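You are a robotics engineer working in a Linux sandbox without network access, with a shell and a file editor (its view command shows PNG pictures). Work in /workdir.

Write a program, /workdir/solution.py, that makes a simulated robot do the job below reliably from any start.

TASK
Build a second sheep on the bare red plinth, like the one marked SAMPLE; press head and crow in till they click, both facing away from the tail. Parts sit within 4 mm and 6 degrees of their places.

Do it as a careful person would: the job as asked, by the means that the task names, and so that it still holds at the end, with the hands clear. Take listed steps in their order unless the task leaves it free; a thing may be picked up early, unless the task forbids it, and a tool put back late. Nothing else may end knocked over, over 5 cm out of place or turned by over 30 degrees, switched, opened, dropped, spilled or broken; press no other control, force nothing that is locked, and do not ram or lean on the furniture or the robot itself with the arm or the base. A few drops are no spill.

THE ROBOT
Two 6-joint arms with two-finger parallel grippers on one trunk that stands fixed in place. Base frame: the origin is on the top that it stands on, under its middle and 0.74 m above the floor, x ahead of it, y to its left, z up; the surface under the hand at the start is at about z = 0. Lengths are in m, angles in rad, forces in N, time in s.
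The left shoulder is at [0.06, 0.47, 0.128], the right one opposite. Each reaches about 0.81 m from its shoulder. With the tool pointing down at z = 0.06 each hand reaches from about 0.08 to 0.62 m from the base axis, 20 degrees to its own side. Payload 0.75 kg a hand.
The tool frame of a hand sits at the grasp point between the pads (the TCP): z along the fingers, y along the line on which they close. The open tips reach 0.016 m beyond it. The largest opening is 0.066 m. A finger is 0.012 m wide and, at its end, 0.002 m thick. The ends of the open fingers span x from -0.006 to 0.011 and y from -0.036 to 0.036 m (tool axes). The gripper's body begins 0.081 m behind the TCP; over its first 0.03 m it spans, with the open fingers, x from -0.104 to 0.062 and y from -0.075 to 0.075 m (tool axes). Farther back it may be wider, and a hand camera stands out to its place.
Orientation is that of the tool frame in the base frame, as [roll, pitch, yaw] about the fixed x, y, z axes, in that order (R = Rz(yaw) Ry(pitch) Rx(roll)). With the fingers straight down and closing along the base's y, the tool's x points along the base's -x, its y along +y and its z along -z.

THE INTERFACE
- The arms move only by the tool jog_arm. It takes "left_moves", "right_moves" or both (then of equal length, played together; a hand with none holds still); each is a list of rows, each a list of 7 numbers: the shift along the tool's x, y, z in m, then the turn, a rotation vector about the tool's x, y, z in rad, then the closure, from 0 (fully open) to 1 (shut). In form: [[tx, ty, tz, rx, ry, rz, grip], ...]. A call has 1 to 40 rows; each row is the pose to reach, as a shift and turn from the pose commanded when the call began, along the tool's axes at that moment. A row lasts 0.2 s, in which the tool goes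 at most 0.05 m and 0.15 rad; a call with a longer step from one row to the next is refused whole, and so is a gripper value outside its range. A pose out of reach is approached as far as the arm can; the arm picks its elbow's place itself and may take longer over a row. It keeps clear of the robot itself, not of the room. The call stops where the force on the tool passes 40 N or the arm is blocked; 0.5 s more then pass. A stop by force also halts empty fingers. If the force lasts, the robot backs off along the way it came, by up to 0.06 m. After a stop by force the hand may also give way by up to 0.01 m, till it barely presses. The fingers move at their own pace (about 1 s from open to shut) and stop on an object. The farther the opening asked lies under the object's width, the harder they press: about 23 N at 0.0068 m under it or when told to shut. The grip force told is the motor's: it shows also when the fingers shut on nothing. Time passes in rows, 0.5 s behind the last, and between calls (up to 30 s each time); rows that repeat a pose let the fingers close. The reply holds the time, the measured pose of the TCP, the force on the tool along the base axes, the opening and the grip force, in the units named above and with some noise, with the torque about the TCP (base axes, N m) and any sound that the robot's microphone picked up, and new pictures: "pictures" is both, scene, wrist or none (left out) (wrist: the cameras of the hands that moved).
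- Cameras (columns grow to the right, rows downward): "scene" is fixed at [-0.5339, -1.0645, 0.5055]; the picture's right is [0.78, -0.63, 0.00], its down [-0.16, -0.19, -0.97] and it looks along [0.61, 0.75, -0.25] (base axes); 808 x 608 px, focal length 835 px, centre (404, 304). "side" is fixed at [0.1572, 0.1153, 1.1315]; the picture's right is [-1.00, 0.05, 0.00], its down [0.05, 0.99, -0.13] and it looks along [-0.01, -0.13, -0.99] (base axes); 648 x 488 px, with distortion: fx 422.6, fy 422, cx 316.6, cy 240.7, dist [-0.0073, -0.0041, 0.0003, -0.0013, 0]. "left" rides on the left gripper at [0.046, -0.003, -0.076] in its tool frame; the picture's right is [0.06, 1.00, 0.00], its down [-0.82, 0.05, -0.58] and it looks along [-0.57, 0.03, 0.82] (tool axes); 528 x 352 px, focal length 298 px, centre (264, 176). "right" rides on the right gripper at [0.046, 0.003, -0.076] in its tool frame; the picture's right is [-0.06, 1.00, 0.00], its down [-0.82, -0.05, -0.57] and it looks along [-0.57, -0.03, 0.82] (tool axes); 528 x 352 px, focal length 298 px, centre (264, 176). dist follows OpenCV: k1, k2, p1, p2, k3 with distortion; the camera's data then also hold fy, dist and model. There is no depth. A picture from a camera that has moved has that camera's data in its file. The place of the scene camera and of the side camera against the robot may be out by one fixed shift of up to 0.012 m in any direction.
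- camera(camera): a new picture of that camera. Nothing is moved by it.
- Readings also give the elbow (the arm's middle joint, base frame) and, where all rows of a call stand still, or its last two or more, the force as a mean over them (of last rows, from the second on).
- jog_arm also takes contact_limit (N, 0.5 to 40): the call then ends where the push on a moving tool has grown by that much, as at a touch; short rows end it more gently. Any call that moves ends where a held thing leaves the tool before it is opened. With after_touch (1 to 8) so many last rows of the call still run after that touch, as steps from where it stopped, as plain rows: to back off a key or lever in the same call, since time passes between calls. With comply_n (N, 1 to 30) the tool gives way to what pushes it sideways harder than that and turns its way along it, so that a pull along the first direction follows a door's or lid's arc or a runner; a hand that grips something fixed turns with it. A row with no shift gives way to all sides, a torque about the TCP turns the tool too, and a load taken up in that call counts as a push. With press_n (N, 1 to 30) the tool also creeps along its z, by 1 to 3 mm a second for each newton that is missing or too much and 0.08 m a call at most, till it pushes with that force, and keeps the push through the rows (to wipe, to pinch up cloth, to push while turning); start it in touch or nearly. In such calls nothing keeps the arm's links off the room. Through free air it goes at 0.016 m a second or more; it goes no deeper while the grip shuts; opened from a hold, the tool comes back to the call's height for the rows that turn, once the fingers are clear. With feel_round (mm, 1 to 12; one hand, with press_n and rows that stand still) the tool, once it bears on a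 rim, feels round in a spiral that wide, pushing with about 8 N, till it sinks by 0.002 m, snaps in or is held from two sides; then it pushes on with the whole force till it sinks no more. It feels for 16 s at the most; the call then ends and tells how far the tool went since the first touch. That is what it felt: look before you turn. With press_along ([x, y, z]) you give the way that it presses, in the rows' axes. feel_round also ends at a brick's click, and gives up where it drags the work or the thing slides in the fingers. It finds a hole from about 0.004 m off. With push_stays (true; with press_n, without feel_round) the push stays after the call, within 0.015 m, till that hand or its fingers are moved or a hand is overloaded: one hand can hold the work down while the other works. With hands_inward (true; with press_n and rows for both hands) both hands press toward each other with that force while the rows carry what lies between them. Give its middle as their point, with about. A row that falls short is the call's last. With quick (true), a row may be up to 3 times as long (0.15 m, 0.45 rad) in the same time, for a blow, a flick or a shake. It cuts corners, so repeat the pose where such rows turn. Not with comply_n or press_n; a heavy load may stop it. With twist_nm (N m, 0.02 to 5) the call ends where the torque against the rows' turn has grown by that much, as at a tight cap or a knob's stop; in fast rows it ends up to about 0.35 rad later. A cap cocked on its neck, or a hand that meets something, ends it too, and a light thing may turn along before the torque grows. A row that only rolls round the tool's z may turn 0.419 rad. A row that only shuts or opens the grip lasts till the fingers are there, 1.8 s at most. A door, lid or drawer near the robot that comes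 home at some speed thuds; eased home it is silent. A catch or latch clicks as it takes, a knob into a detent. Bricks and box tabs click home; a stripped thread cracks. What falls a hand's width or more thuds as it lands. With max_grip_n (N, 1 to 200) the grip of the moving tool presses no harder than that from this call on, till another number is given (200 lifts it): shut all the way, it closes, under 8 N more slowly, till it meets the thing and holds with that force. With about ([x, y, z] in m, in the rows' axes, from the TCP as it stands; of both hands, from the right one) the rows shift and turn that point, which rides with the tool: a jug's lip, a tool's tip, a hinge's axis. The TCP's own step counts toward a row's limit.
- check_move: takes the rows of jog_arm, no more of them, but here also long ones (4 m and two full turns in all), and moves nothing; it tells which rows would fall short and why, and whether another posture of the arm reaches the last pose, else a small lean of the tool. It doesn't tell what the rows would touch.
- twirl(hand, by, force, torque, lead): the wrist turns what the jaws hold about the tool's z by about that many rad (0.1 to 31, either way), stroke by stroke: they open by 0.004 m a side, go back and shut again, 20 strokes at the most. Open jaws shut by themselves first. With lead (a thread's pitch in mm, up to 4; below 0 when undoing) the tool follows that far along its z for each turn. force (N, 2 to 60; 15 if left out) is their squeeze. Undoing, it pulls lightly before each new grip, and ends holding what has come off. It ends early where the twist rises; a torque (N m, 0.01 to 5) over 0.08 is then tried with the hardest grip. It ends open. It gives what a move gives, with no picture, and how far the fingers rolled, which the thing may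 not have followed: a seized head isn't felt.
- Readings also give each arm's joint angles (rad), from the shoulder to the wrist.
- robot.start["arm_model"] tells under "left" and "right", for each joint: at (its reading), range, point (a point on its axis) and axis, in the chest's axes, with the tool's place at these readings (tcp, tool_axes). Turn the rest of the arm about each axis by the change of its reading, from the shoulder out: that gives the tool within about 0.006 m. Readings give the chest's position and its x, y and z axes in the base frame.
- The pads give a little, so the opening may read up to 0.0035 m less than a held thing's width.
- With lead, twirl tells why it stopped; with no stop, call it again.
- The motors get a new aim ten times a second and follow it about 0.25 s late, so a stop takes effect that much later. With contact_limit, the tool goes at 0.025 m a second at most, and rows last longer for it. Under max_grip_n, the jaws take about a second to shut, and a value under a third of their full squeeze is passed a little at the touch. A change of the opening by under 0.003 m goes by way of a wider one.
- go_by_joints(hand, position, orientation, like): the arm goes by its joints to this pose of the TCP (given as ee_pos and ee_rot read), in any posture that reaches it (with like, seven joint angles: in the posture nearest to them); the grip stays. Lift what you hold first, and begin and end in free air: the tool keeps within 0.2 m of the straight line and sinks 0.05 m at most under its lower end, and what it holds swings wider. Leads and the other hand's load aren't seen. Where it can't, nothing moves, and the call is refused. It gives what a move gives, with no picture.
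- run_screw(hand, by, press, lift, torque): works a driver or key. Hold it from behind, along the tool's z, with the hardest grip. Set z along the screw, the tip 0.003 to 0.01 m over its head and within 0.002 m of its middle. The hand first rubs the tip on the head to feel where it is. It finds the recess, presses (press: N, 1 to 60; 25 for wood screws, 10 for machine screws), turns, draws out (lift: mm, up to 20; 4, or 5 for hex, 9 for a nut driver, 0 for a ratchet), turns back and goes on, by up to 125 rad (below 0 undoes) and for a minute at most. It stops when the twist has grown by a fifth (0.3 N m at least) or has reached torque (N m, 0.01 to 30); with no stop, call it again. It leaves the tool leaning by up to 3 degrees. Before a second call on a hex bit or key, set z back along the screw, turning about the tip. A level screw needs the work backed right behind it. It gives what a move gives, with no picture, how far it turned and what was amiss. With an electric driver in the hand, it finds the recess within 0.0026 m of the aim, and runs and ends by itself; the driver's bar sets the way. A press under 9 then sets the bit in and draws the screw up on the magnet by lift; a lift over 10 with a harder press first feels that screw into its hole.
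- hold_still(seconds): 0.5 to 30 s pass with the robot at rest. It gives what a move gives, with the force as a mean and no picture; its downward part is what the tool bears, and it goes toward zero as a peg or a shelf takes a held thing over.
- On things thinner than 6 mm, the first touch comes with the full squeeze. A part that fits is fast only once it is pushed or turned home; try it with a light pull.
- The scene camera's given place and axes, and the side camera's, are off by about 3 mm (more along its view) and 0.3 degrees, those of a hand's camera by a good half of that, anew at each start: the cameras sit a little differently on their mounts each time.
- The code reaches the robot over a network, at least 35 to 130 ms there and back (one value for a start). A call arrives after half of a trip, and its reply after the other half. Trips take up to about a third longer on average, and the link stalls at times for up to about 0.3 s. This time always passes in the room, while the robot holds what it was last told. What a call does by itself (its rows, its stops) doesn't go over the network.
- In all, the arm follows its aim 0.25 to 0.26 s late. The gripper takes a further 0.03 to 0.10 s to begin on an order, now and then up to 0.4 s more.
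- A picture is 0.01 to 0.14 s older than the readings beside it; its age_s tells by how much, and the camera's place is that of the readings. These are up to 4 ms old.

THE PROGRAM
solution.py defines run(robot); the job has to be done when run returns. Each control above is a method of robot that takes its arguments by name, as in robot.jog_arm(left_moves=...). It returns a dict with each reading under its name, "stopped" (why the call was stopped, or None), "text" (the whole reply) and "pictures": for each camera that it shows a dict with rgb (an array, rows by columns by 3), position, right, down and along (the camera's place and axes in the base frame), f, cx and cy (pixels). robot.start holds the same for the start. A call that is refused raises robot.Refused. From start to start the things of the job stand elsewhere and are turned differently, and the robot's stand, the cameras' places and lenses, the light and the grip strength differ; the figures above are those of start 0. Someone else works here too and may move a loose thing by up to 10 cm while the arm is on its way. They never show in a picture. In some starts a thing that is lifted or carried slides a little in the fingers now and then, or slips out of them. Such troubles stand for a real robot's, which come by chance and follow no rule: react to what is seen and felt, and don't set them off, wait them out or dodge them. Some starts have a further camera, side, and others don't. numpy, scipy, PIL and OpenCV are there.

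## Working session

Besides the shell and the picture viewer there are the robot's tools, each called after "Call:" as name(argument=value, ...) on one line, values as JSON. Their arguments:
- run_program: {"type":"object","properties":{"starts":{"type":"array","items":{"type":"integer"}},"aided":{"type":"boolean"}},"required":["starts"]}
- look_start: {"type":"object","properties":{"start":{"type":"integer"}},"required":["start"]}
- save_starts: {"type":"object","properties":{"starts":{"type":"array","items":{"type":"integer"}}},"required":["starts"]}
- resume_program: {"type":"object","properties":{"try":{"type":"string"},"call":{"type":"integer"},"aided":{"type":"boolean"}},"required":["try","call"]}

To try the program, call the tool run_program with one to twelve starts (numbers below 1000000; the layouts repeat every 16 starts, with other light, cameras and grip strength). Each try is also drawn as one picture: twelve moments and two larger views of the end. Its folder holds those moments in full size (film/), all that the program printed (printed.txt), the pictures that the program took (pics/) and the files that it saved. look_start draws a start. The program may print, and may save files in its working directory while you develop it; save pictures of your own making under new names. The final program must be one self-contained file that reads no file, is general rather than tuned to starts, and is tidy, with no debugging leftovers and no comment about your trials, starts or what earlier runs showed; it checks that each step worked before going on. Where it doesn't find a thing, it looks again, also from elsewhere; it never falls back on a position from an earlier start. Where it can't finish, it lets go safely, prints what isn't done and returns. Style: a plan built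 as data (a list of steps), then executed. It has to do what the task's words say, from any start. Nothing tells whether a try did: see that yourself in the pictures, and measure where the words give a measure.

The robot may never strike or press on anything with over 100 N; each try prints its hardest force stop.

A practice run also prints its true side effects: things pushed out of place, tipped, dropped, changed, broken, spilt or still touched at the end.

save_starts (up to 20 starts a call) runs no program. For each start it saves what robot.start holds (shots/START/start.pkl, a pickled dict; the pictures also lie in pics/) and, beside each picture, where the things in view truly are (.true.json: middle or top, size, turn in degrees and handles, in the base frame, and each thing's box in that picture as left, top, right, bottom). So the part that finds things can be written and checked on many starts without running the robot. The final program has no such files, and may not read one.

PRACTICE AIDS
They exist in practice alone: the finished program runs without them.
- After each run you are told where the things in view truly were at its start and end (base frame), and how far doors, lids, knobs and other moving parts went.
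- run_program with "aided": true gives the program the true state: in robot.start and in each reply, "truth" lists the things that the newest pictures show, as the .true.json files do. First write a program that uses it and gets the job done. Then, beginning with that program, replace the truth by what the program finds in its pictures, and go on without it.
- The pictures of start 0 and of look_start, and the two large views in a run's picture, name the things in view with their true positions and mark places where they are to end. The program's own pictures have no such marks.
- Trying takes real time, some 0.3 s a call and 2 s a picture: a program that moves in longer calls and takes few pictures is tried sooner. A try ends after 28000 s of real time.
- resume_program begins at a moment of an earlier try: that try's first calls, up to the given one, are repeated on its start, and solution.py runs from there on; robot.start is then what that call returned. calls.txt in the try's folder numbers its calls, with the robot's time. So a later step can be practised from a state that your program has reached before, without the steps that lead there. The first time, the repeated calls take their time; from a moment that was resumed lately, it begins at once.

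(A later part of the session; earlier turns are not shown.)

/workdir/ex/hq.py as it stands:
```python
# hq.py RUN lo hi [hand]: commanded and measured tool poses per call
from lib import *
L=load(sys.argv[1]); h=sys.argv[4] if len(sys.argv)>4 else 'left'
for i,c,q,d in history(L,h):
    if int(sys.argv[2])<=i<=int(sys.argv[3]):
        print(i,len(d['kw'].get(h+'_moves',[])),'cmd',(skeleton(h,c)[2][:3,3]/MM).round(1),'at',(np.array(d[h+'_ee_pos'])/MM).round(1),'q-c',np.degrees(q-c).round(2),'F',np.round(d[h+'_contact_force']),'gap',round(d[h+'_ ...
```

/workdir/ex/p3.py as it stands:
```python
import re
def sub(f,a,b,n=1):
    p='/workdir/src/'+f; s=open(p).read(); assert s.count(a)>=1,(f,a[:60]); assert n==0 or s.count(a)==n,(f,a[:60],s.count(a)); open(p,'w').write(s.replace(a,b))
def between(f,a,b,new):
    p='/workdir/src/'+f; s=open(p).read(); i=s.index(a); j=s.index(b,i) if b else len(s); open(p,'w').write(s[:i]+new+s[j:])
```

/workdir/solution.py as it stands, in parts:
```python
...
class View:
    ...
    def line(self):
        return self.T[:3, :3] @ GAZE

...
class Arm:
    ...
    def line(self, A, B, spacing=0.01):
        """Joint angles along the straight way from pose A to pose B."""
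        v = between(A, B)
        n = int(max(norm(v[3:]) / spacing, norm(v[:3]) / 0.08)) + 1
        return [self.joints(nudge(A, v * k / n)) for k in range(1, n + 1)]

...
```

Call:
run_program(starts=[1,2,3,4,5,6,7,8,12,13,14,15], aided=true)

```text
start 1: the program ran to its end; ended at 974 s after 601 calls; force stops 0; side effects: none; picture: runs/017_start1/film.png
truly, at the start (base frame, m): red drilled plinth middle [0.181, 0.054, 0.02], turned 76.0 degrees; black dowel leg middle [0.199, 0.266, 0.048], turned -90.0 degrees; black dowel leg middle [0.251, 0.266, 0.048], turned -90.0 degrees; black dowel leg middle [0.199, 0.214, 0.048], turned -90.0 degrees; black dowel leg middle [0.251, 0.214, 0.048], turned -90.0 degrees; woolly sheep body middle [0.258, 0.397, 0.03], turned 32.0 degrees; black sheep head middle [0.244, -0.068, 0.021], turned 135.0 degrees; wooden crow middle [0.307, -0.193, 0.008], turned -57.0 degrees; leaflet middle [0.584, -0.43, 0.133], turned -90.0 degrees; yellow acorn finial middle [0.317, -0.35, 0.175], turned -90.0 degrees; cracked chimney middle [0.265, -0.505, 0.062], turned -89.0 degrees; round lantern roof middle [0.255, -0.35, 0.189], turned -90.0 degrees; white chimney middle [0.255, -0.35, 0.086], turned -90.0 degrees; yellow acorn finial middle [0.224, -0.404, 0.175], turned -90.0 degrees; black candle lantern middle [0.255, -0.35, 0.084], turned -90.0 degrees; scrap tray middle [0.275, -0.64, 0.015], turned -90.0 degrees
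truly, at the end (base frame, m): red drilled plinth middle [0.182, 0.054, 0.02], turned 75.0 degrees; black dowel leg middle [0.202, 0.081, 0.06], turned -93.0 degrees; black dowel leg middle [0.186, 0.021, 0.06], turned -118.0 degrees; black dowel leg middle [0.178, 0.087, 0.06], turned 178.0 degrees; black dowel leg middle [0.162, 0.028, 0.06], turned -50.0 degrees; woolly sheep body middle [0.18, 0.049, 0.115], turned -105.0 degrees; black sheep head middle [0.194, 0.098, 0.162], turned -104.0 degrees; wooden crow middle [0.175, 0.025, 0.162], turned -94.0 degrees; yellow acorn finial middle [0.224, -0.404, 0.175], turned -90.0 degrees; yellow acorn finial middle [0.317, -0.35, 0.175], turned -90.0 degrees; round lantern roof middle [0.255, -0.35, 0.189], turned -90.0 degrees; yellow acorn finial middle [0.224, -0.296, 0.175], turned -90.0 degrees; cracked chimney middle [0.265, -0.505, 0.062], turned -89.0 degrees; white chimney middle [0.255, -0.35, 0.086], turned -90.0 degrees; black candle lantern middle [0.255, -0.35, 0.084], turned -90.0 degrees; leaflet middle [0.584, -0.43, 0.133], turned -90.0 degrees
put the crow in place: no grip on the crow
Not done: turn the crow away from the tail; press the crow home
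wall 1387

start 2: the program ran to its end; ended at 550 s after 407 calls; force stops 0; side effects: none; picture: runs/017_start2/film.png
truly, at the start (base frame, m): red drilled plinth middle [0.37, 0.083, 0.02], turned -177.0 degrees; black dowel leg middle [0.249, 0.266, 0.048], turned -90.0 degrees; black dowel leg middle [0.301, 0.266, 0.048], turned -90.0 degrees; black dowel leg middle [0.249, 0.214, 0.048], turned -90.0 degrees; black dowel leg middle [0.301, 0.214, 0.048], turned -90.0 degrees; woolly sheep body middle [0.502, 0.234, 0.03], turned -42.0 degrees; black sheep head middle [0.21, 0.058, 0.012], turned -26.0 degrees; wooden crow middle [0.449, -0.064, 0.009], turned -97.0 degrees; yellow acorn finial middle [0.367, -0.35, 0.175], turned -90.0 degrees; yellow acorn finial middle [0.274, -0.404, 0.175], turned -90.0 degrees; round lantern roof middle [0.305, -0.35, 0.189], turned -90.0 degrees; cracked chimney middle [0.315, -0.505, 0.062], turned -90.0 degrees; white chimney middle [0.305, -0.35, 0.086], turned -90.0 degrees; yellow acorn finial middle [0.274, -0.296, 0.175], turned -90.0 degrees; black candle lantern middle [0.305, -0.35, 0.084], turned -90.0 degrees; leaflet middle [0.634, -0.43, 0.133], turned -90.0 degrees
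truly, at the end (base frame, m): red drilled plinth middle [0.37, 0.083, 0.02], turned -177.0 degrees; black dowel leg middle [0.401, 0.097, 0.06], turned -88.0 degrees; black dowel leg middle [0.402, 0.072, 0.06], turned -135.0 degrees; black dowel leg middle [0.339, 0.094, 0.06], turned -90.0 degrees; black dowel leg middle [0.34, 0.069, 0.06], turned -102.0 degrees; woolly sheep body middle [0.376, 0.083, 0.115], turned 3.0 degrees; black sheep head middle [0.325, 0.081, 0.162], turned 2.0 degrees; wooden crow middle [0.4, 0.085, 0.162], turned 3.0 degrees; yellow acorn finial middle [0.274, -0.404, 0.175], turned -90.0 degrees; yellow acorn finial middle [0.367, -0.35, 0.175], turned -90.0 degrees; round lantern roof middle [0.305, -0.35, 0.189], turned -90.0 degrees; yellow acorn finial middle [0.274, -0.296, 0.175], turned -90.0 degrees; cracked chimney middle [0.315, -0.505, 0.062], turned -90.0 degrees; white chimney middle [0.305, -0.35, 0.086], turned -90.0 degrees; black candle lantern middle [0.305, -0.35, 0.084], turned -90.0 degrees; scrap tray middle [0.325, -0.64, 0.015], turned -90.0 degrees
The second sheep is built.
wall 865

start 3: the program ran to its end; ended at 467 s after 323 calls; force stops 0; side effects: none; picture: runs/017_start3/film.png
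truly, at the start (base frame, m): red drilled plinth middle [0.398, 0.064, 0.02], turned -44.0 degrees; black dowel leg middle [0.249, 0.266, 0.048], turned -90.0 degrees; black dowel leg middle [0.301, 0.266, 0.048], turned -90.0 degrees; black dowel leg middle [0.249, 0.214, 0.048], turned -90.0 degrees; black dowel leg middle [0.301, 0.214, 0.048], turned -90.0 degrees; woolly sheep body middle [0.398, 0.27, 0.03], turned 107.0 degrees; black sheep head middle [0.21, 0.097, 0.012], turned 33.0 degrees; wooden crow middle [0.412, -0.205, 0.009], turned 135.0 degrees; yellow acorn finial middle [0.367, -0.35, 0.175], turned -90.0 degrees; yellow acorn finial middle [0.274, -0.404, 0.175], turned -90.0 degrees; round lantern roof middle [0.305, -0.35, 0.189], turned -90.0 degrees; cracked chimney middle [0.315, -0.505, 0.062], turned -90.0 degrees; white chimney middle [0.305, -0.35, 0.086], turned -90.0 degrees; yellow acorn finial middle [0.274, -0.296, 0.175], turned -90.0 degrees; black candle lantern middle [0.305, -0.35, 0.084], turned -90.0 degrees; leaflet middle [0.634, -0.43, 0.133], turned -90.0 degrees
truly, at the end (base frame, m): red drilled plinth middle [0.398, 0.064, 0.02], turned -44.0 degrees; black dowel leg middle [0.412, 0.034, 0.06], turned -143.0 degrees; black dowel leg middle [0.367, 0.076, 0.06], turned -100.0 degrees; black dowel leg middle [0.43, 0.052, 0.06], turned 166.0 degrees; black dowel leg middle [0.384, 0.095, 0.06], turned -32.0 degrees; woolly sheep body middle [0.394, 0.068, 0.115], turned 137.0 degrees; black sheep head middle [0.431, 0.033, 0.168], turned 135.0 degrees; wooden crow middle [0.169, -0.011, 0.008], turned -173.0 degrees; yellow acorn finial middle [0.274, -0.404, 0.175], turned -90.0 degrees; yellow acorn finial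 middle [0.367, -0.35, 0.175], turned -90.0 degrees; round lantern roof middle [0.305, -0.35, 0.189], turned -90.0 degrees; yellow acorn finial middle [0.274, -0.296, 0.175], turned -90.0 degrees; cracked chimney middle [0.315, -0.505, 0.062], turned -90.0 degrees; white chimney middle [0.305, -0.35, 0.086], turned -90.0 degrees; black candle lantern middle [0.305, -0.35, 0.084], turned -90.0 degrees; scrap tray middle [0.325, -0.64, 0.015], turned -90.0 degrees
press the head home: no way to press the head
press the head home: no way to press the head
press the head home: no way to press the head
press the head home: no way to press the head
press the head home: no way to press the head
press the head home: no way to press the head
press the head home: no way to press the head
press the head home: no way to press the head
press the head home: no way to press the head
press the head home: no way to press the head
Not done: press the head home; put the crow in place; turn the crow away from the tail; press the crow home
wall 709

start 4: the program ran to its end; ended at 679 s after 504 calls; force stops 0; side effects: none; picture: runs/017_start4/film.png
truly, at the start (base frame, m): red drilled plinth middle [0.281, 0.072, 0.02], turned -79.0 degrees; black dowel leg middle [0.249, 0.266, 0.048], turned -90.0 degrees; black dowel leg middle [0.301, 0.266, 0.048], turned -90.0 degrees; black dowel leg middle [0.249, 0.214, 0.048], turned -90.0 degrees; black dowel leg middle [0.301, 0.214, 0.048], turned -90.0 degrees; woolly sheep body middle [0.42, 0.217, 0.03], turned -105.0 degrees; black sheep head middle [0.378, 0.032, 0.012], turned -115.0 degrees; wooden crow middle [0.381, -0.259, 0.008], turned 38.0 degrees; yellow acorn finial middle [0.274, -0.296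, 0.175], turned -90.0 degrees; finished sample sheep middle [0.578, 0.086, 0.097], turned -116.0 degrees; round lantern roof middle [0.305, -0.35, 0.189], turned -90.0 degrees; yellow acorn finial middle [0.367, -0.35, 0.175], turned -90.0 degrees; white chimney middle [0.305, -0.35, 0.086], turned -90.0 degrees; black candle lantern middle [0.305, -0.35, 0.084], turned -90.0 degrees; yellow acorn finial middle [0.274, -0.404, 0.175], turned -90.0 degrees
truly, at the end (base frame, m): red drilled plinth middle [0.281, 0.071, 0.02], turned -79.0 degrees; black dowel leg middle [0.263, 0.099, 0.06], turned -113.0 degrees; black dowel leg middle [0.287, 0.104, 0.06], turned -79.0 degrees; black dowel leg middle [0.274, 0.038, 0.06], turned -94.0 degrees; black dowel leg middle [0.299, 0.043, 0.06], turned -102.0 degrees; woolly sheep body middle [0.281, 0.066, 0.115], turned -79.0 degrees; black sheep head middle [0.272, 0.116, 0.162], turned -79.0 degrees; wooden crow middle [0.286, 0.042, 0.162], turned -79.0 degrees; yellow acorn finial middle [0.274, -0.404, 0.175], turned -90.0 degrees; yellow acorn finial middle [0.367, -0.35, 0.175], turned -90.0 degrees; round lantern roof middle [0.305, -0.35, 0.189], turned -90.0 degrees; yellow acorn finial middle [0.274, -0.296, 0.175], turned -90.0 degrees; cracked chimney middle [0.315, -0.505, 0.062], turned -90.0 degrees; white chimney middle [0.305, -0.35, 0.086], turned -90.0 degrees; black candle lantern middle [0.305, -0.35, 0.084], turned -90.0 degrees; scrap tray middle [0.325, -0.64, 0.015], turned -90.0 degrees
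put leg 1 in place: the leg did not enter its hole
put leg 1 in place: the leg did not enter its hole
put leg 1 in place: the leg did not enter its hole
put leg 1 in place: the leg did not enter its hole
put leg 1 in place: the leg did not enter its hole
put leg 1 in place: the leg did not enter its hole
The second sheep is built.
wall 1069

start 5: the program ran to its end; ended at 584 s after 397 calls; force stops 0; side effects: none; picture: runs/017_start5/film.png
truly, at the start (base frame, m): red drilled plinth middle [0.278, 0.092, 0.02], turned -3.0 degrees; black dowel leg middle [0.249, 0.266, 0.048], turned -90.0 degrees; black dowel leg middle [0.301, 0.266, 0.048], turned -90.0 degrees; black dowel leg middle [0.249, 0.214, 0.048], turned -90.0 degrees; black dowel leg middle [0.301, 0.214, 0.048], turned -90.0 degrees; woolly sheep body middle [0.491, 0.296, 0.03], turned -79.0 degrees; black sheep head middle [0.17, -0.159, 0.012], turned 1.0 degrees; wooden crow middle [0.162, 0.019, 0.009], turned -14.0 degrees; yellow acorn finial middle [0.274, -0.296, 0.175], turned -90.0 degrees; finished sample sheep middle [0.529, 0.025, 0.097], turned -73.0 degrees; round lantern roof middle [0.305, -0.35, 0.189], turned -90.0 degrees; yellow acorn finial middle [0.367, -0.35, 0.175], turned -90.0 degrees; white chimney middle [0.305, -0.35, 0.086], turned -90.0 degrees; black candle lantern middle [0.305, -0.35, 0.084], turned -90.0 degrees; yellow acorn finial middle [0.274, -0.404, 0.175], turned -90.0 degrees
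truly, at the end (base frame, m): red drilled plinth middle [0.278, 0.092, 0.02], turned -3.0 degrees; black dowel leg middle [0.247, 0.106, 0.06], turned -109.0 degrees; black dowel leg middle [0.309, 0.103, 0.06], turned -106.0 degrees; black dowel leg middle [0.246, 0.081, 0.06], turned -103.0 degrees; black dowel leg middle [0.308, 0.078, 0.06], turned -105.0 degrees; woolly sheep body middle [0.272, 0.092, 0.115], turned 178.0 degrees; black sheep head middle [0.322, 0.09, 0.162], turned 179.0 degrees; wooden crow middle [0.247, 0.093, 0.162], turned 178.0 degrees; yellow acorn finial middle [0.274, -0.404, 0.175], turned -90.0 degrees; yellow acorn finial middle [0.367, -0.35, 0.175], turned -90.0 degrees; round lantern roof middle [0.305, -0.35, 0.189], turned -90.0 degrees; yellow acorn finial middle [0.274, -0.296, 0.175], turned -90.0 degrees; cracked chimney middle [0.315, -0.505, 0.062], turned -90.0 degrees; white chimney middle [0.305, -0.35, 0.086], turned -90.0 degrees; black candle lantern middle [0.305, -0.35, 0.084], turned -90.0 degrees; scrap tray middle [0.325, -0.64, 0.015], turned -90.0 degrees
put the body in place: the body is not where it was
The second sheep is built.
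wall 842

start 6: the program ran to its end; ended at 152 s after 73 calls; force stops 0; side effects: sheep crow is still touched; picture: runs/017_start6/film.png
truly, at the start (base frame, m): red drilled plinth middle [0.403, 0.052, 0.02], turned 53.0 degrees; black dowel leg middle [0.249, 0.266, 0.048], turned -90.0 degrees; black dowel leg middle [0.301, 0.266, 0.048], turned -90.0 degrees; black dowel leg middle [0.249, 0.214, 0.048], turned -90.0 degrees; black dowel leg middle [0.301, 0.214, 0.048], turned -90.0 degrees; woolly sheep body middle [0.312, 0.334, 0.03], turned -163.0 degrees; black sheep head middle [0.167, -0.036, 0.012], turned -3.0 degrees; wooden crow middle [0.422, -0.151, 0.009], turned -3.0 degrees; yellow acorn finial middle [0.274, -0.296, 0.175], turned -90.0 degrees; round lantern roof middle [0.305, -0.35, 0.189], turned -90.0 degrees; yellow acorn finial middle [0.367, -0.35, 0.175], turned -90.0 degrees; white chimney middle [0.305, -0.35, 0.086], turned -90.0 degrees; finished sample sheep middle [0.577, 0.083, 0.097], turned -92.0 degrees; black candle lantern middle [0.305, -0.35, 0.084], turned -90.0 degrees
truly, at the end (base frame, m): red drilled plinth middle [0.403, 0.052, 0.02], turned 53.0 degrees; black dowel leg middle [0.249, 0.266, 0.048], turned -90.0 degrees; black dowel leg middle [0.301, 0.266, 0.048], turned -90.0 degrees; black dowel leg middle [0.249, 0.214, 0.048], turned -90.0 degrees; black dowel leg middle [0.301, 0.214, 0.048], turned -90.0 degrees; woolly sheep body middle [0.312, 0.334, 0.03], turned -163.0 degrees; black sheep head middle [0.167, -0.036, 0.012], turned -3.0 degrees; wooden crow middle [0.342, -0.468, 0.301], turned 91.0 degrees; yellow acorn finial middle [0.367, -0.35, 0.175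], turned -90.0 degrees; round lantern roof middle [0.305, -0.35, 0.189], turned -90.0 degrees; yellow acorn finial middle [0.274, -0.296, 0.175], turned -90.0 degrees; cracked chimney middle [0.315, -0.505, 0.062], turned -90.0 degrees; white chimney middle [0.305, -0.35, 0.086], turned -90.0 degrees; black candle lantern middle [0.305, -0.35, 0.084], turned -90.0 degrees; scrap tray middle [0.325, -0.64, 0.015], turned -90.0 degrees; leaflet middle [0.634, -0.43, 0.133], turned -90.0 degrees
lay the crow ready: no place to put the crow down
lay the crow ready: no place to put the crow down
lay the crow ready: no place to put the crow down
put leg 1 in place: no place to put the crow down
put leg 1 in place: no place to put the crow down
put leg 1 in place: no place to put the crow down
put leg 1 in place: no place to put the crow down
put leg 1 in place: no place to put the crow down
put leg 1 in place: no place to put the crow down
put leg 1 in place: no place to put the crow down
put leg 1 in place: no place to put the crow down
put leg 1 in place: no place to put the crow down
put leg 1 in place: no place to put the crow down
Not done: put leg 1 in place; press leg 1 home; put leg 2 in place; press leg 2 home; put leg 3 in place; press leg 3 home; put leg 4 in place; press leg 4 home; put the body in place; press the body home; put the head in place; turn the head away from the tail; press the head home; put the crow in place; turn the crow away from the tail; press the crow home
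wall 322

start 7: the program ran to its end; ended at 356 s after 276 calls; force stops 0; side effects: sheep leg is still touched; picture: runs/017_start7/film.png
truly, at the start (base frame, m): red drilled plinth middle [0.386, 0.063, 0.02], turned 101.0 degrees; black dowel leg middle [0.249, 0.316, 0.048], turned -90.0 degrees; black dowel leg middle [0.301, 0.316, 0.048], turned -90.0 degrees; black dowel leg middle [0.249, 0.264, 0.048], turned -90.0 degrees; black dowel leg middle [0.301, 0.264, 0.048], turned -90.0 degrees; woolly sheep body middle [0.233, 0.144, 0.03], turned 90.0 degrees; black sheep head middle [0.197, -0.073, 0.012], turned 120.0 degrees; wooden crow middle [0.466, -0.07, 0.009], turned 167.0 degrees; yellow acorn finial middle [0.274, -0.246, 0.175], turned -90.0 degrees; round lantern roof middle [0.305, -0.3, 0.189], turned -90.0 degrees; finished sample sheep middle [0.546, 0.095, 0.097], turned -87.0 degrees; white chimney middle [0.305, -0.3, 0.086], turned -90.0 degrees; black candle lantern middle [0.305, -0.3, 0.084], turned -90.0 degrees
truly, at the end (base frame, m): red drilled plinth middle [0.386, 0.063, 0.02], turned 101.0 degrees; black dowel leg middle [0.249, 0.316, 0.048], turned -90.0 degrees; black dowel leg middle [0.301, 0.316, 0.048], turned -90.0 degrees; black dowel leg middle [0.322, 0.413, 0.283], turned -59.0 degrees; black dowel leg middle [0.404, 0.034, 0.06], turned -97.0 degrees; woolly sheep body middle [0.233, 0.144, 0.03], turned 90.0 degrees; black sheep head middle [0.197, -0.073, 0.012], turned 120.0 degrees; wooden crow middle [0.14, 0.017, 0.008], turned -143.0 degrees; yellow acorn finial middle [0.367, -0.3, 0.175], turned -90.0 degrees; round lantern roof middle [0.305, -0.3, 0.189],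 turned -90.0 degrees; cracked chimney middle [0.315, -0.455, 0.062], turned -90.0 degrees; yellow acorn finial middle [0.274, -0.246, 0.175], turned -90.0 degrees; white chimney middle [0.305, -0.3, 0.086], turned -90.0 degrees; scrap tray middle [0.325, -0.59, 0.015], turned -90.0 degrees; black candle lantern middle [0.305, -0.3, 0.084], turned -90.0 degrees; leaflet middle [0.634, -0.38, 0.133], turned -90.0 degrees
put leg 2 in place: the leg did not enter its hole
put leg 2 in place: the leg did not enter its hole
put leg 2 in place: the leg did not enter its hole
put leg 2 in place: the leg did not enter its hole
put leg 2 in place: the leg did not enter its hole
put leg 2 in place: the leg did not enter its hole
put leg 2 in place: the leg did not enter its hole
put leg 2 in place: the leg did not enter its hole
put leg 2 in place: the leg did not enter its hole
put leg 2 in place: the leg did not enter its hole
Not done: put leg 2 in place; press leg 2 home; put leg 3 in place; press leg 3 home; put leg 4 in place; press leg 4 home; put the body in place; press the body home; put the head in place; turn the head away from the tail; press the head home; put the crow in place; turn the crow away from the tail; press the crow home
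wall 583

start 8: the program ran to its end; ended at 603 s after 420 calls; force stops 0; side effects: none; picture: runs/017_start8/film.png
truly, at the start (base frame, m): red drilled plinth middle [0.274, 0.186, 0.02], turned 97.0 degrees; black dowel leg middle [0.199, 0.366, 0.048], turned -90.0 degrees; black dowel leg middle [0.251, 0.366, 0.048], turned -90.0 degrees; black dowel leg middle [0.199, 0.314, 0.048], turned -90.0 degrees; black dowel leg middle [0.251, 0.314, 0.048], turned -90.0 degrees; woolly sheep body middle [0.366, 0.407, 0.03], turned 75.0 degrees; black sheep head middle [0.103, 0.049, 0.012], turned -46.0 degrees; wooden crow middle [0.281, -0.077, 0.014], turned 108.0 degrees; cracked chimney middle [0.265, -0.405, 0.062], turned -90.0 degrees; yellow acorn finial middle [0.317, -0.25, 0.175], turned -90.0 degrees; yellow acorn finial middle [0.224, -0.304, 0.175], turned -90.0 degrees; scrap tray middle [0.275, -0.54, 0.015], turned -90.0 degrees; leaflet middle [0.584, -0.33, 0.133], turned -90.0 degrees; round lantern roof middle [0.255, -0.25, 0.189], turned -90.0 degrees; white chimney middle [0.255, -0.25, 0.086], turned -90.0 degrees; black candle lantern middle [0.255, -0.25, 0.084], turned -90.0 degrees
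truly, at the end (base frame, m): red drilled plinth middle [0.274, 0.186, 0.02], turned 97.0 degrees; black dowel leg middle [0.29, 0.156, 0.06], turned -114.0 degrees; black dowel leg middle [0.265, 0.153, 0.06], turned -115.0 degrees; black dowel leg middle [0.283, 0.218, 0.06], turned -87.0 degrees; black dowel leg middle [0.258, 0.215, 0.06], turned -95.0 degrees; woolly sheep body middle [0.274, 0.191, 0.115], turned 97.0 degrees; black sheep head middle [0.279, 0.141, 0.162], turned 96.0 degrees; wooden crow middle [0.271, 0.215, 0.162], turned 95.0 degrees; yellow acorn finial middle [0.224, -0.304, 0.175], turned -90.0 degrees; yellow acorn finial middle [0.317, -0.25, 0.175], turned -90.0 degrees; cracked chimney middle [0.265, -0.405, 0.062], turned -90.0 degrees; round lantern roof middle [0.255, -0.25, 0.189], turned -90.0 degrees; yellow acorn finial middle [0.224, -0.196, 0.175], turned -90.0 degrees; scrap tray middle [0.275, -0.54, 0.015], turned -90.0 degrees; white chimney middle [0.255, -0.25, 0.086], turned -90.0 degrees; black candle lantern middle [0.255, -0.25, 0.084], turned -90.0 degrees
The second sheep is built.
wall 902

start 12: the program ran to its end; ended at 1054 s after 726 calls; force stops 0; side effects: none; picture: runs/017_start12/film.png
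truly, at the start (base frame, m): red drilled plinth middle [0.413, 0.286, 0.02], turned 180.0 degrees; black dowel leg middle [0.249, 0.266, 0.048], turned -90.0 degrees; black dowel leg middle [0.301, 0.266, 0.048], turned -90.0 degrees; black dowel leg middle [0.249, 0.214, 0.048], turned -90.0 degrees; black dowel leg middle [0.301, 0.214, 0.048], turned -90.0 degrees; woolly sheep body middle [0.339, 0.023, 0.03], turned -71.0 degrees; black sheep head middle [0.312, -0.143, 0.041], turned -108.0 degrees; wooden crow middle [0.172, 0.134, 0.008], turned 94.0 degrees; yellow acorn finial middle [0.367, -0.35, 0.175], turned -90.0 degrees; yellow acorn finial middle [0.274, -0.404, 0.175], turned -90.0 degrees; round lantern roof middle [0.305, -0.35, 0.189], turned -90.0 degrees; cracked chimney middle [0.315, -0.505, 0.062], turned -90.0 degrees; white chimney middle [0.305, -0.35, 0.086], turned -90.0 degrees; yellow acorn finial middle [0.274, -0.296, 0.175], turned -90.0 degrees; black candle lantern middle [0.305, -0.35, 0.084], turned -90.0 degrees; leaflet middle [0.634, -0.43, 0.133], turned -90.0 degrees
truly, at the end (base frame, m): red drilled plinth middle [0.414, 0.284, 0.02], turned -178.0 degrees; black dowel leg middle [0.444, 0.297, 0.06], turned -54.0 degrees; black dowel leg middle [0.445, 0.272, 0.06], turned -121.0 degrees; black dowel leg middle [0.382, 0.295, 0.06], turned -56.0 degrees; black dowel leg middle [0.383, 0.27, 0.06], turned -80.0 degrees; woolly sheep body middle [0.419, 0.284, 0.115], turned 1.0 degrees; black sheep head middle [0.369, 0.283, 0.162], turned -1.0 degrees; wooden crow middle [0.443, 0.283, 0.162], turned -11.0 degrees; yellow acorn finial middle [0.274, -0.404, 0.175], turned -90.0 degrees; yellow acorn finial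 middle [0.367, -0.35, 0.175], turned -90.0 degrees; round lantern roof middle [0.305, -0.35, 0.189], turned -90.0 degrees; yellow acorn finial middle [0.274, -0.296, 0.175], turned -90.0 degrees; cracked chimney middle [0.315, -0.505, 0.062], turned -90.0 degrees; white chimney middle [0.305, -0.35, 0.086], turned -90.0 degrees; black candle lantern middle [0.305, -0.35, 0.084], turned -90.0 degrees; scrap tray middle [0.325, -0.64, 0.015], turned -90.0 degrees
Not done: turn the crow away from the tail; press the crow home
wall 1508

start 13: the program ran to its end; ended at 614 s after 434 calls; force stops 0; side effects: none; picture: runs/017_start13/film.png
truly, at the start (base frame, m): red drilled plinth middle [0.356, 0.107, 0.02], turned -172.0 degrees; black dowel leg middle [0.249, 0.266, 0.048], turned -90.0 degrees; black dowel leg middle [0.301, 0.266, 0.048], turned -90.0 degrees; black dowel leg middle [0.249, 0.214, 0.048], turned -90.0 degrees; black dowel leg middle [0.301, 0.214, 0.048], turned -90.0 degrees; woolly sheep body middle [0.551, 0.191, 0.03], turned 148.0 degrees; black sheep head middle [0.186, -0.207, 0.012], turned -64.0 degrees; wooden crow middle [0.399, -0.141, 0.009], turned 0.0 degrees; yellow acorn finial middle [0.274, -0.296, 0.175], turned -90.0 degrees; round lantern roof middle [0.305, -0.35, 0.189], turned -90.0 degrees; yellow acorn finial middle [0.367, -0.35, 0.175], turned -90.0 degrees; white chimney middle [0.305, -0.35, 0.086], turned -90.0 degrees; finished sample sheep middle [0.559, 0.005, 0.097], turned -92.0 degrees; yellow acorn finial middle [0.274, -0.404, 0.175], turned -90.0 degrees; black candle lantern middle [0.305, -0.35, 0.084], turned -90.0 degrees
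truly, at the end (base frame, m): red drilled plinth middle [0.357, 0.107, 0.02], turned -172.0 degrees; black dowel leg middle [0.324, 0.115, 0.06], turned -94.0 degrees; black dowel leg middle [0.385, 0.124, 0.06], turned -96.0 degrees; black dowel leg middle [0.328, 0.09, 0.06], turned -94.0 degrees; black dowel leg middle [0.389, 0.099, 0.06], turned -94.0 degrees; woolly sheep body middle [0.351, 0.107, 0.115], turned -171.0 degrees; black sheep head middle [0.401, 0.114, 0.163], turned -171.0 degrees; wooden crow middle [0.327, 0.103, 0.162], turned -173.0 degrees; yellow acorn finial middle [0.274, -0.404, 0.175], turned -90.0 degrees; yellow acorn finial middle [0.367, -0.35, 0.175], turned -90.0 degrees; round lantern roof middle [0.305, -0.35, 0.189], turned -90.0 degrees; yellow acorn finial middle [0.274, -0.296, 0.175], turned -90.0 degrees; cracked chimney middle [0.315, -0.505, 0.062], turned -90.0 degrees; white chimney middle [0.305, -0.35, 0.086], turned -90.0 degrees; black candle lantern middle [0.305, -0.35, 0.084], turned -90.0 degrees; scrap tray middle [0.325, -0.64, 0.015], turned -90.0 degrees
The second sheep is built.
wall 975

start 14: the program ran to its end; ended at 561 s after 393 calls; force stops 0; side effects: none; picture: runs/017_start14/film.png
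truly, at the start (base frame, m): red drilled plinth middle [0.133, 0.256, 0.02], turned 82.0 degrees; black dowel leg middle [0.249, 0.366, 0.048], turned -90.0 degrees; black dowel leg middle [0.301, 0.366, 0.048], turned -90.0 degrees; black dowel leg middle [0.249, 0.314, 0.048], turned -90.0 degrees; black dowel leg middle [0.301, 0.314, 0.048], turned -90.0 degrees; woolly sheep body middle [0.423, 0.208, 0.03], turned 54.0 degrees; black sheep head middle [0.186, 0.037, 0.012], turned 45.0 degrees; wooden crow middle [0.303, -0.109, 0.009], turned -18.0 degrees; cracked chimney middle [0.315, -0.405, 0.062], turned -90.0 degrees; yellow acorn finial middle [0.274, -0.304, 0.175], turned -90.0 degrees; scrap tray middle [0.325, -0.54, 0.015], turned -90.0 degrees; yellow acorn finial middle [0.367, -0.25, 0.175], turned -90.0 degrees; round lantern roof middle [0.305, -0.25, 0.189], turned -90.0 degrees; white chimney middle [0.305, -0.25, 0.086], turned -90.0 degrees; leaflet middle [0.634, -0.33, 0.133], turned -90.0 degrees; black candle lantern middle [0.305, -0.25, 0.084], turned -90.0 degrees
truly, at the end (base frame, m): red drilled plinth middle [0.133, 0.256, 0.02], turned 82.0 degrees; black dowel leg middle [0.116, 0.227, 0.06], turned -144.0 degrees; black dowel leg middle [0.124, 0.288, 0.06], turned -133.0 degrees; black dowel leg middle [0.141, 0.223, 0.06], turned -131.0 degrees; black dowel leg middle [0.149, 0.285, 0.06], turned 174.0 degrees; woolly sheep body middle [0.134, 0.261, 0.115], turned 82.0 degrees; black sheep head middle [0.127, 0.211, 0.162], turned 82.0 degrees; wooden crow middle [0.137, 0.286, 0.162], turned 83.0 degrees; yellow acorn finial middle [0.274, -0.304, 0.175], turned -90.0 degrees; yellow acorn finial middle [0.367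, -0.25, 0.175], turned -90.0 degrees; cracked chimney middle [0.315, -0.405, 0.062], turned -90.0 degrees; round lantern roof middle [0.305, -0.25, 0.189], turned -90.0 degrees; yellow acorn finial middle [0.274, -0.196, 0.175], turned -90.0 degrees; scrap tray middle [0.325, -0.54, 0.015], turned -90.0 degrees; white chimney middle [0.305, -0.25, 0.086], turned -90.0 degrees; black candle lantern middle [0.305, -0.25, 0.084], turned -90.0 degrees
The second sheep is built.
wall 860

start 15: the program ran to its end; ended at 591 s after 427 calls; force stops 0; side effects: none; picture: runs/017_start15/film.png
truly, at the start (base frame, m): red drilled plinth middle [0.375, 0.105, 0.02], turned 25.0 degrees; black dowel leg middle [0.249, 0.266, 0.048], turned -90.0 degrees; black dowel leg middle [0.301, 0.266, 0.048], turned -90.0 degrees; black dowel leg middle [0.249, 0.214, 0.048], turned -90.0 degrees; black dowel leg middle [0.301, 0.214, 0.048], turned -90.0 degrees; woolly sheep body middle [0.467, 0.279, 0.03], turned -173.0 degrees; black sheep head middle [0.155, 0.189, 0.012], turned -167.0 degrees; wooden crow middle [0.187, -0.166, 0.009], turned 70.0 degrees; yellow acorn finial middle [0.367, -0.35, 0.175], turned -90.0 degrees; yellow acorn finial middle [0.274, -0.404, 0.175], turned -90.0 degrees; round lantern roof middle [0.305, -0.35, 0.189], turned -90.0 degrees; cracked chimney middle [0.315, -0.505, 0.062], turned -90.0 degrees; white chimney middle [0.305, -0.35, 0.086], turned -90.0 degrees; yellow acorn finial middle [0.274, -0.296, 0.175], turned -90.0 degrees; black candle lantern middle [0.305, -0.35, 0.084], turned -90.0 degrees; leaflet middle [0.634, -0.43, 0.133], turned -90.0 degrees
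truly, at the end (base frame, m): red drilled plinth middle [0.375, 0.105, 0.02], turned 25.0 degrees; black dowel leg middle [0.352, 0.081, 0.06], turned -97.0 degrees; black dowel leg middle [0.341, 0.103, 0.06], turned -101.0 degrees; black dowel leg middle [0.408, 0.106, 0.06], turned -78.0 degrees; black dowel leg middle [0.398, 0.129, 0.06], turned -99.0 degrees; woolly sheep body middle [0.37, 0.103, 0.115], turned -156.0 degrees; black sheep head middle [0.416, 0.123, 0.162], turned -157.0 degrees; wooden crow middle [0.347, 0.093, 0.162], turned -156.0 degrees; yellow acorn finial middle [0.274, -0.404, 0.175], turned -90.0 degrees; yellow acorn finial middle [0.367, -0.35, 0.175], turned -90.0 degrees; round lantern roof middle [0.305, -0.35, 0.189], turned -90.0 degrees; yellow acorn finial middle [0.274, -0.296, 0.175], turned -90.0 degrees; cracked chimney middle [0.315, -0.505, 0.062], turned -90.0 degrees; white chimney middle [0.305, -0.35, 0.086], turned -90.0 degrees; black candle lantern middle [0.305, -0.35, 0.084], turned -90.0 degrees; scrap tray middle [0.325, -0.64, 0.015], turned -90.0 degrees
The second sheep is built.
wall 889
```

```bash
cd /workdir
export OMP_NUM_THREADS=1; sed -n '/put leg 2/,$p' runs/017_start7/trace.txt | cut -c1-120 | head -32; python ex/hq.py 017_start7 128 146 | cut -c1-150
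```

```text
c103 --- 6 put leg 2 in place (call 103)
c103 grip leg 0.5s left cost 0.70 w10/24 at [ 0.  0. 68.] slope 0 tilt 0
c106 rack s=0.92/216 m=0.89 [ 0.1 -0.1 -0.1] [ 0.3  0.5 -0.7]
c111 leg s=0.83/45 m=0.83 [-0.   0.1 -0.1] [-0.3  0.1 -0.2]
c114 grasped leg gap 8.5
c116 leg* s=0.81/33 m=0.81 [ 0.2 -0.1 -0. ] [0.  0.3 0.1]
c118 plinth s=0.92/151 m=0.73 [0.  0.  0.1] [-0.6 -0.1 -0.1]
c118 leg* s=0.88/42 m=0.88 [-0.2  0.  -0.1] [-0.  -0.2  0.1]
c120 plinth s=0.90/149 m=0.80 [-0.   0.2 -0.1] [0.3 0.3 0.1]
c120 leg* s=0.87/39 m=0.87 [-0.   0.  -0.1] [0. 0. 0.]
c130 lower goal 14 got 17.8 F[  7. -11.   2.]
c130 PRINT put leg 2 in place: the leg did not enter its hole
c130 --- 7 recover (call 130)
c131 --- 8 put leg 2 in place (call 131)
c133 plinth s=0.91/146 m=0.76 [ 0.  -0.1  0.1] [-0.4 -0.  -0. ]
c133 leg* s=0.88/42 m=0.88 [-0.1 -0.2  0.1] [ 0.3 -0.1 -0. ]
c135 plinth s=0.91/147 m=0.80 [ 0.   0.  -0.1] [ 0.5  0.  -0.2]
c135 leg* s=0.87/40 m=0.87 [-0.  -0.   0.1] [ 0.  -0.  -0.1]
c141 lower goal 14 got 24.6 F[ 11. -16.   3.]
c141 PRINT put leg 2 in place: the leg did not enter its hole
c141 --- 9 recover (call 141)
c142 --- 10 put leg 2 in place (call 142)
c144 plinth s=0.93/154 m=0.77 [-0.1 -0.1  0.2] [-0.  -0.4 -0.3]
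c144 leg* s=0.88/42 m=0.88 [ 0.1  0.1 -0.1] [-0.1  0.1 -0.1]
c146 plinth s=0.90/130 m=0.82 [ 0.   0.1 -0.2] [0.1 0.4 0.6]
c146 leg* s=0.88/42 m=0.88 [-0.   0.  -0.1] [ 0.  0. -0.]
c157 lower goal 14 got 18.0 F[ 11. -16.   5.]
c157 PRINT put leg 2 in place: the leg did not enter its hole
c157 --- 11 recover (call 157)
c158 --- 12 put leg 2 in place (call 158)
c160 plinth s=0.92/155 m=0.77 [-0.  -0.   0.1] [-0.  -0.2 -0.5]
c160 leg* s=0.88/42 m=0.88 [ 0.2 -0.3  0.1] [ 0.4  0.2 -0. ]
128 1 cmd [378.3  28.2 138. ] at [378.3  29.4 113.7] q-c [0.05 2.43 0.23 0.08 0.05 0.14] F [ 13. -18.   5.] gap 8.5  
129 1 cmd [378.3  28.1 136. ] at [377.9  29.9 113.7] q-c [ 0.02  2.07  0.51  0.13 -0.02  0.1 ] F [-2.  2. -4.] gap 8.5  
130 1 cmd [378.4  28.  134. ] at [377.8  30.  114. ] q-c [0.02 2.03 0.15 0.13 0.38 0.1 ] F [  7. -11.   2.] gap 8.5  
131 5 cmd [376.4  29.  178.2] at [377.1  28.8 152.6] q-c [0.03 2.65 0.08 0.04 0.27 0.03] F [-2.  2. -6.] gap 8.5  
132 4 cmd [385.6  44.7 197.2] at [383.3  43.1 192.2] q-c [-0.38  0.53  0.02  0.22  0.21 -0.23] F [-11.  15.  -6.] gap 8.5  
134 2 cmd [373.4  17.  139.3] at [376.4  17.4 135.2] q-c [ 0.27  1.32 -1.68  0.03  0.97  0.13] F [ 2. -3.  4.] gap 8.5  
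136 3 cmd [380.6  32.7 162.2] at [380.6  30.9 134.6] q-c [-0.12  3.31 -0.73  0.03  0.54  0.1 ] F [ 14. -21.   5.] gap 8.5  
137 1 cmd [380.8  32.5 155.2] at [380.3  32.4 127.8] q-c [-0.06  2.83  0.11  0.02  0.17  0.07] F [ 13. -20.   4.] gap 8.5  
138 8 cmd [378.1  30.  147.7] at [378.6  31.1 120.5] q-c [ 0.12  2.8   0.13 -0.02  0.13 -0.14] F [ 4. -7. -3.] gap 8.5  
139 1 cmd [378.1  29.9 145.7] at [378.6  31.  120.8] q-c [ 0.12  2.84 -0.4  -0.02  0.61 -0.03] F [  6. -10.  -1.] gap 8.5  
140 1 cmd [378.2  29.8 143.7] at [378.8  30.7 120.9] q-c [ 0.08  2.81 -0.73  0.08  0.83  0.04] F [ 11. -15.   3.] gap 8.5  
141 1 cmd [378.2  29.8 141.7] at [379.2  30.  120.6] q-c [ 0.08  2.75 -0.96  0.06  0.83  0.02] F [ 11. -16.   3.] gap 8.5  
142 6 cmd [378.8  27.6 156.9] at [378.5  28.7 149.9] q-c [ 0.04  0.77 -0.06  0.01  0.45  0.05] F [-12.  17.  -7.] gap 8.5  
143 3 cmd [379.5  47.9 223.4] at [380.8  45.9 192.6] q-c [ 0.01  2.1   2.26 -0.08 -1.08  0.42] F [-0.  0. -6.] gap 8.5  
145 3 cmd [376.4  14.9 138.9] at [376.6  15.4 133.6] q-c [ 0.07  1.62 -2.02 -0.03  1.66  0.04] F [-12.  17.  -4.] gap 8.5  
```

```bash
cd /workdir && sed -n '/put leg 1/,/put leg 2/p' runs/017_start4/trace.txt | cut -c1-120 | grep -v "recover\|PRINT" | head -50; grep -h "lower goal 14" runs/017_start*/trace.txt | awk '{print $6}' | tr '\n' ' '; echo;  grep -h "lower goal -1" runs/017_start*/trace.txt | awk '{print $6}' | tr '\n' ' '
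```

```text
c60 --- 5 put leg 1 in place (call 60)
c60 grip leg 7.5s left cost 1.94 w10/24 at [ 1. -1. 67.] slope 45 tilt 45
c64 rack s=0.92/237 m=0.91 [ 0.2  0.  -0.2] [ 0.6  0.6 -0.1]
c68 leg s=0.86/92 m=0.86 [-0.1 -0.1  0. ] [ 0.3 -0.8 -0. ]
c69 grasped leg gap 8.3
c71 leg* s=0.85/63 m=0.85 [0.  0.1 0. ] [-0.1  0.1 -0.5]
c73 leg* s=0.89/57 m=0.89 [ 0.1  0.1 -0. ] [-0.1  0.1 -0.3]
c75 plinth s=0.77/21 m=0.00 [ 0.1 -0.  -0.4] [-2.5  1.5  0.5]
c75 leg* s=0.89/59 m=0.89 [ 0.1  0.2 -0. ] [-0.3  0.1 -0. ]
c84 lower goal 14 got 19.8 F[ 3.  3. 14.]
c85 --- 7 put leg 1 in place (call 85)
c87 leg* s=0.89/56 m=0.89 [ 0.1  0.  -0. ] [-0.   0.2  0.1]
c89 leg* s=0.89/58 m=0.89 [-0.1 -0.1 -0. ] [ 0.1 -0.2  0. ]
c98 lower goal 14 got 20.0 F[ 4.  2. 12.]
c99 --- 9 put leg 1 in place (call 99)
c101 leg* s=0.89/57 m=0.89 [ 0.4 -0.4 -0. ] [ 0.4  0.4 -0.3]
c103 plinth s=0.77/21 m=0.00 [-0. -0.  0.] [-0.2  0.3 -0.1]
c103 leg* s=0.88/58 m=0.88 [-0. -0.  0.] [-0. -0. -0.]
c114 lower goal 14 got 18.3 F[ 5.  0. 16.]
c115 --- 11 put leg 1 in place (call 115)
c117 leg* s=0.88/56 m=0.88 [-0.2 -0.3  0. ] [ 0.3 -0.2  0.1]
c119 plinth s=0.77/20 m=0.00 [0.  0.  0.2] [-0.1 -0.1 -0. ]
c119 leg* s=0.89/59 m=0.89 [-0.7 -0.4 -0. ] [ 0.4 -0.9  0.1]
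c129 lower goal 14 got 20.2 F[ 3.  1. 10.]
c130 --- 13 put leg 1 in place (call 130)
c132 leg* s=0.89/57 m=0.89 [ 0.1 -0.3 -0. ] [0.4 0.1 0. ]
c134 leg* s=0.88/57 m=0.88 [-0.1 -0.  -0. ] [ 0.  -0.1 -0. ]
c143 lower goal 14 got 19.7 F[ 4.  1. 15.]
c144 --- 15 put leg 1 in place (call 144)
c146 leg* s=0.90/57 m=0.90 [-0.1 -0.3 -0. ] [ 0.4 -0.1  0.3]
c148 leg* s=0.89/57 m=0.89 [-0.3 -0.3 -0. ] [ 0.3 -0.4 -0.1]
c158 lower goal 14 got 20.1 F[ 3.  2. 12.]
c159 --- 17 put leg 1 in place (call 159)
c161 leg* s=0.90/57 m=0.90 [-0.3 -0.3 -0. ] [ 0.4 -0.4  0.1]
c163 leg* s=0.89/59 m=0.89 [-0.2 -0.1 -0.1] [ 0.1 -0.2  0. ]
c174 lower goal 14 got 8.5 F[ 2. -0.  4.]
c181 lower goal -1 got -0.1 F[ 4.  0. 12.]
c186 plinth s=0.84/65 m=0.50 [ 0.   0.  -0.1] [ 1.6 -1.2  0.4]
c186 leg s=0.91/63 m=0.91 [ 0.  -0.   0.1] [0.1 0.1 0.4]
c186 sits leg [0. 0. 0.][0. 0. 0.] home=True
c186 --- 18 put leg 2 in place (call 186)
12.9 12.3 12.6 12.5 14.3 12.1 13.7 13.6 13.7 13.6 12.9 12.4 14.2 13.2 14.5 14.0 14.2 13.2 12.9 14.1 13.3 12.9 14.3 14.1 12.3 13.8 7.8 12.7 19.8 20.0 18.3 20.2 19.7 20.1 8.5 14.0 12.6 13.3 14.1 12.2 13.9 13.4 13.5 17.8 24.6 18.0 19.6 17.8 17.3 19.3 19.2 17.4 17.2 13.7 12.9 12.4 14.5 
0.0 0.6 -1.1 -0.5 1.1 -0.7 -1.4 0.1 -0.5 -0.2 0.7 0.5 -0.7 -0.5 0.8 -1.3 -1.3 -0.5 -0.7 0.3 1.1 0.5 -0.5 -0.7 0.7 0.3 0.2 -0.2 -0.3 -0.0 -0.5 1.0 -0.0 -0.6 1.0 -0.1 -0.1 -1.0 0.1 0.5 -0.2 0.3 -0.7 -0.6 0.3 -0.1 -1.3 -1.4 -1.6 -0.5 0.4 
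```

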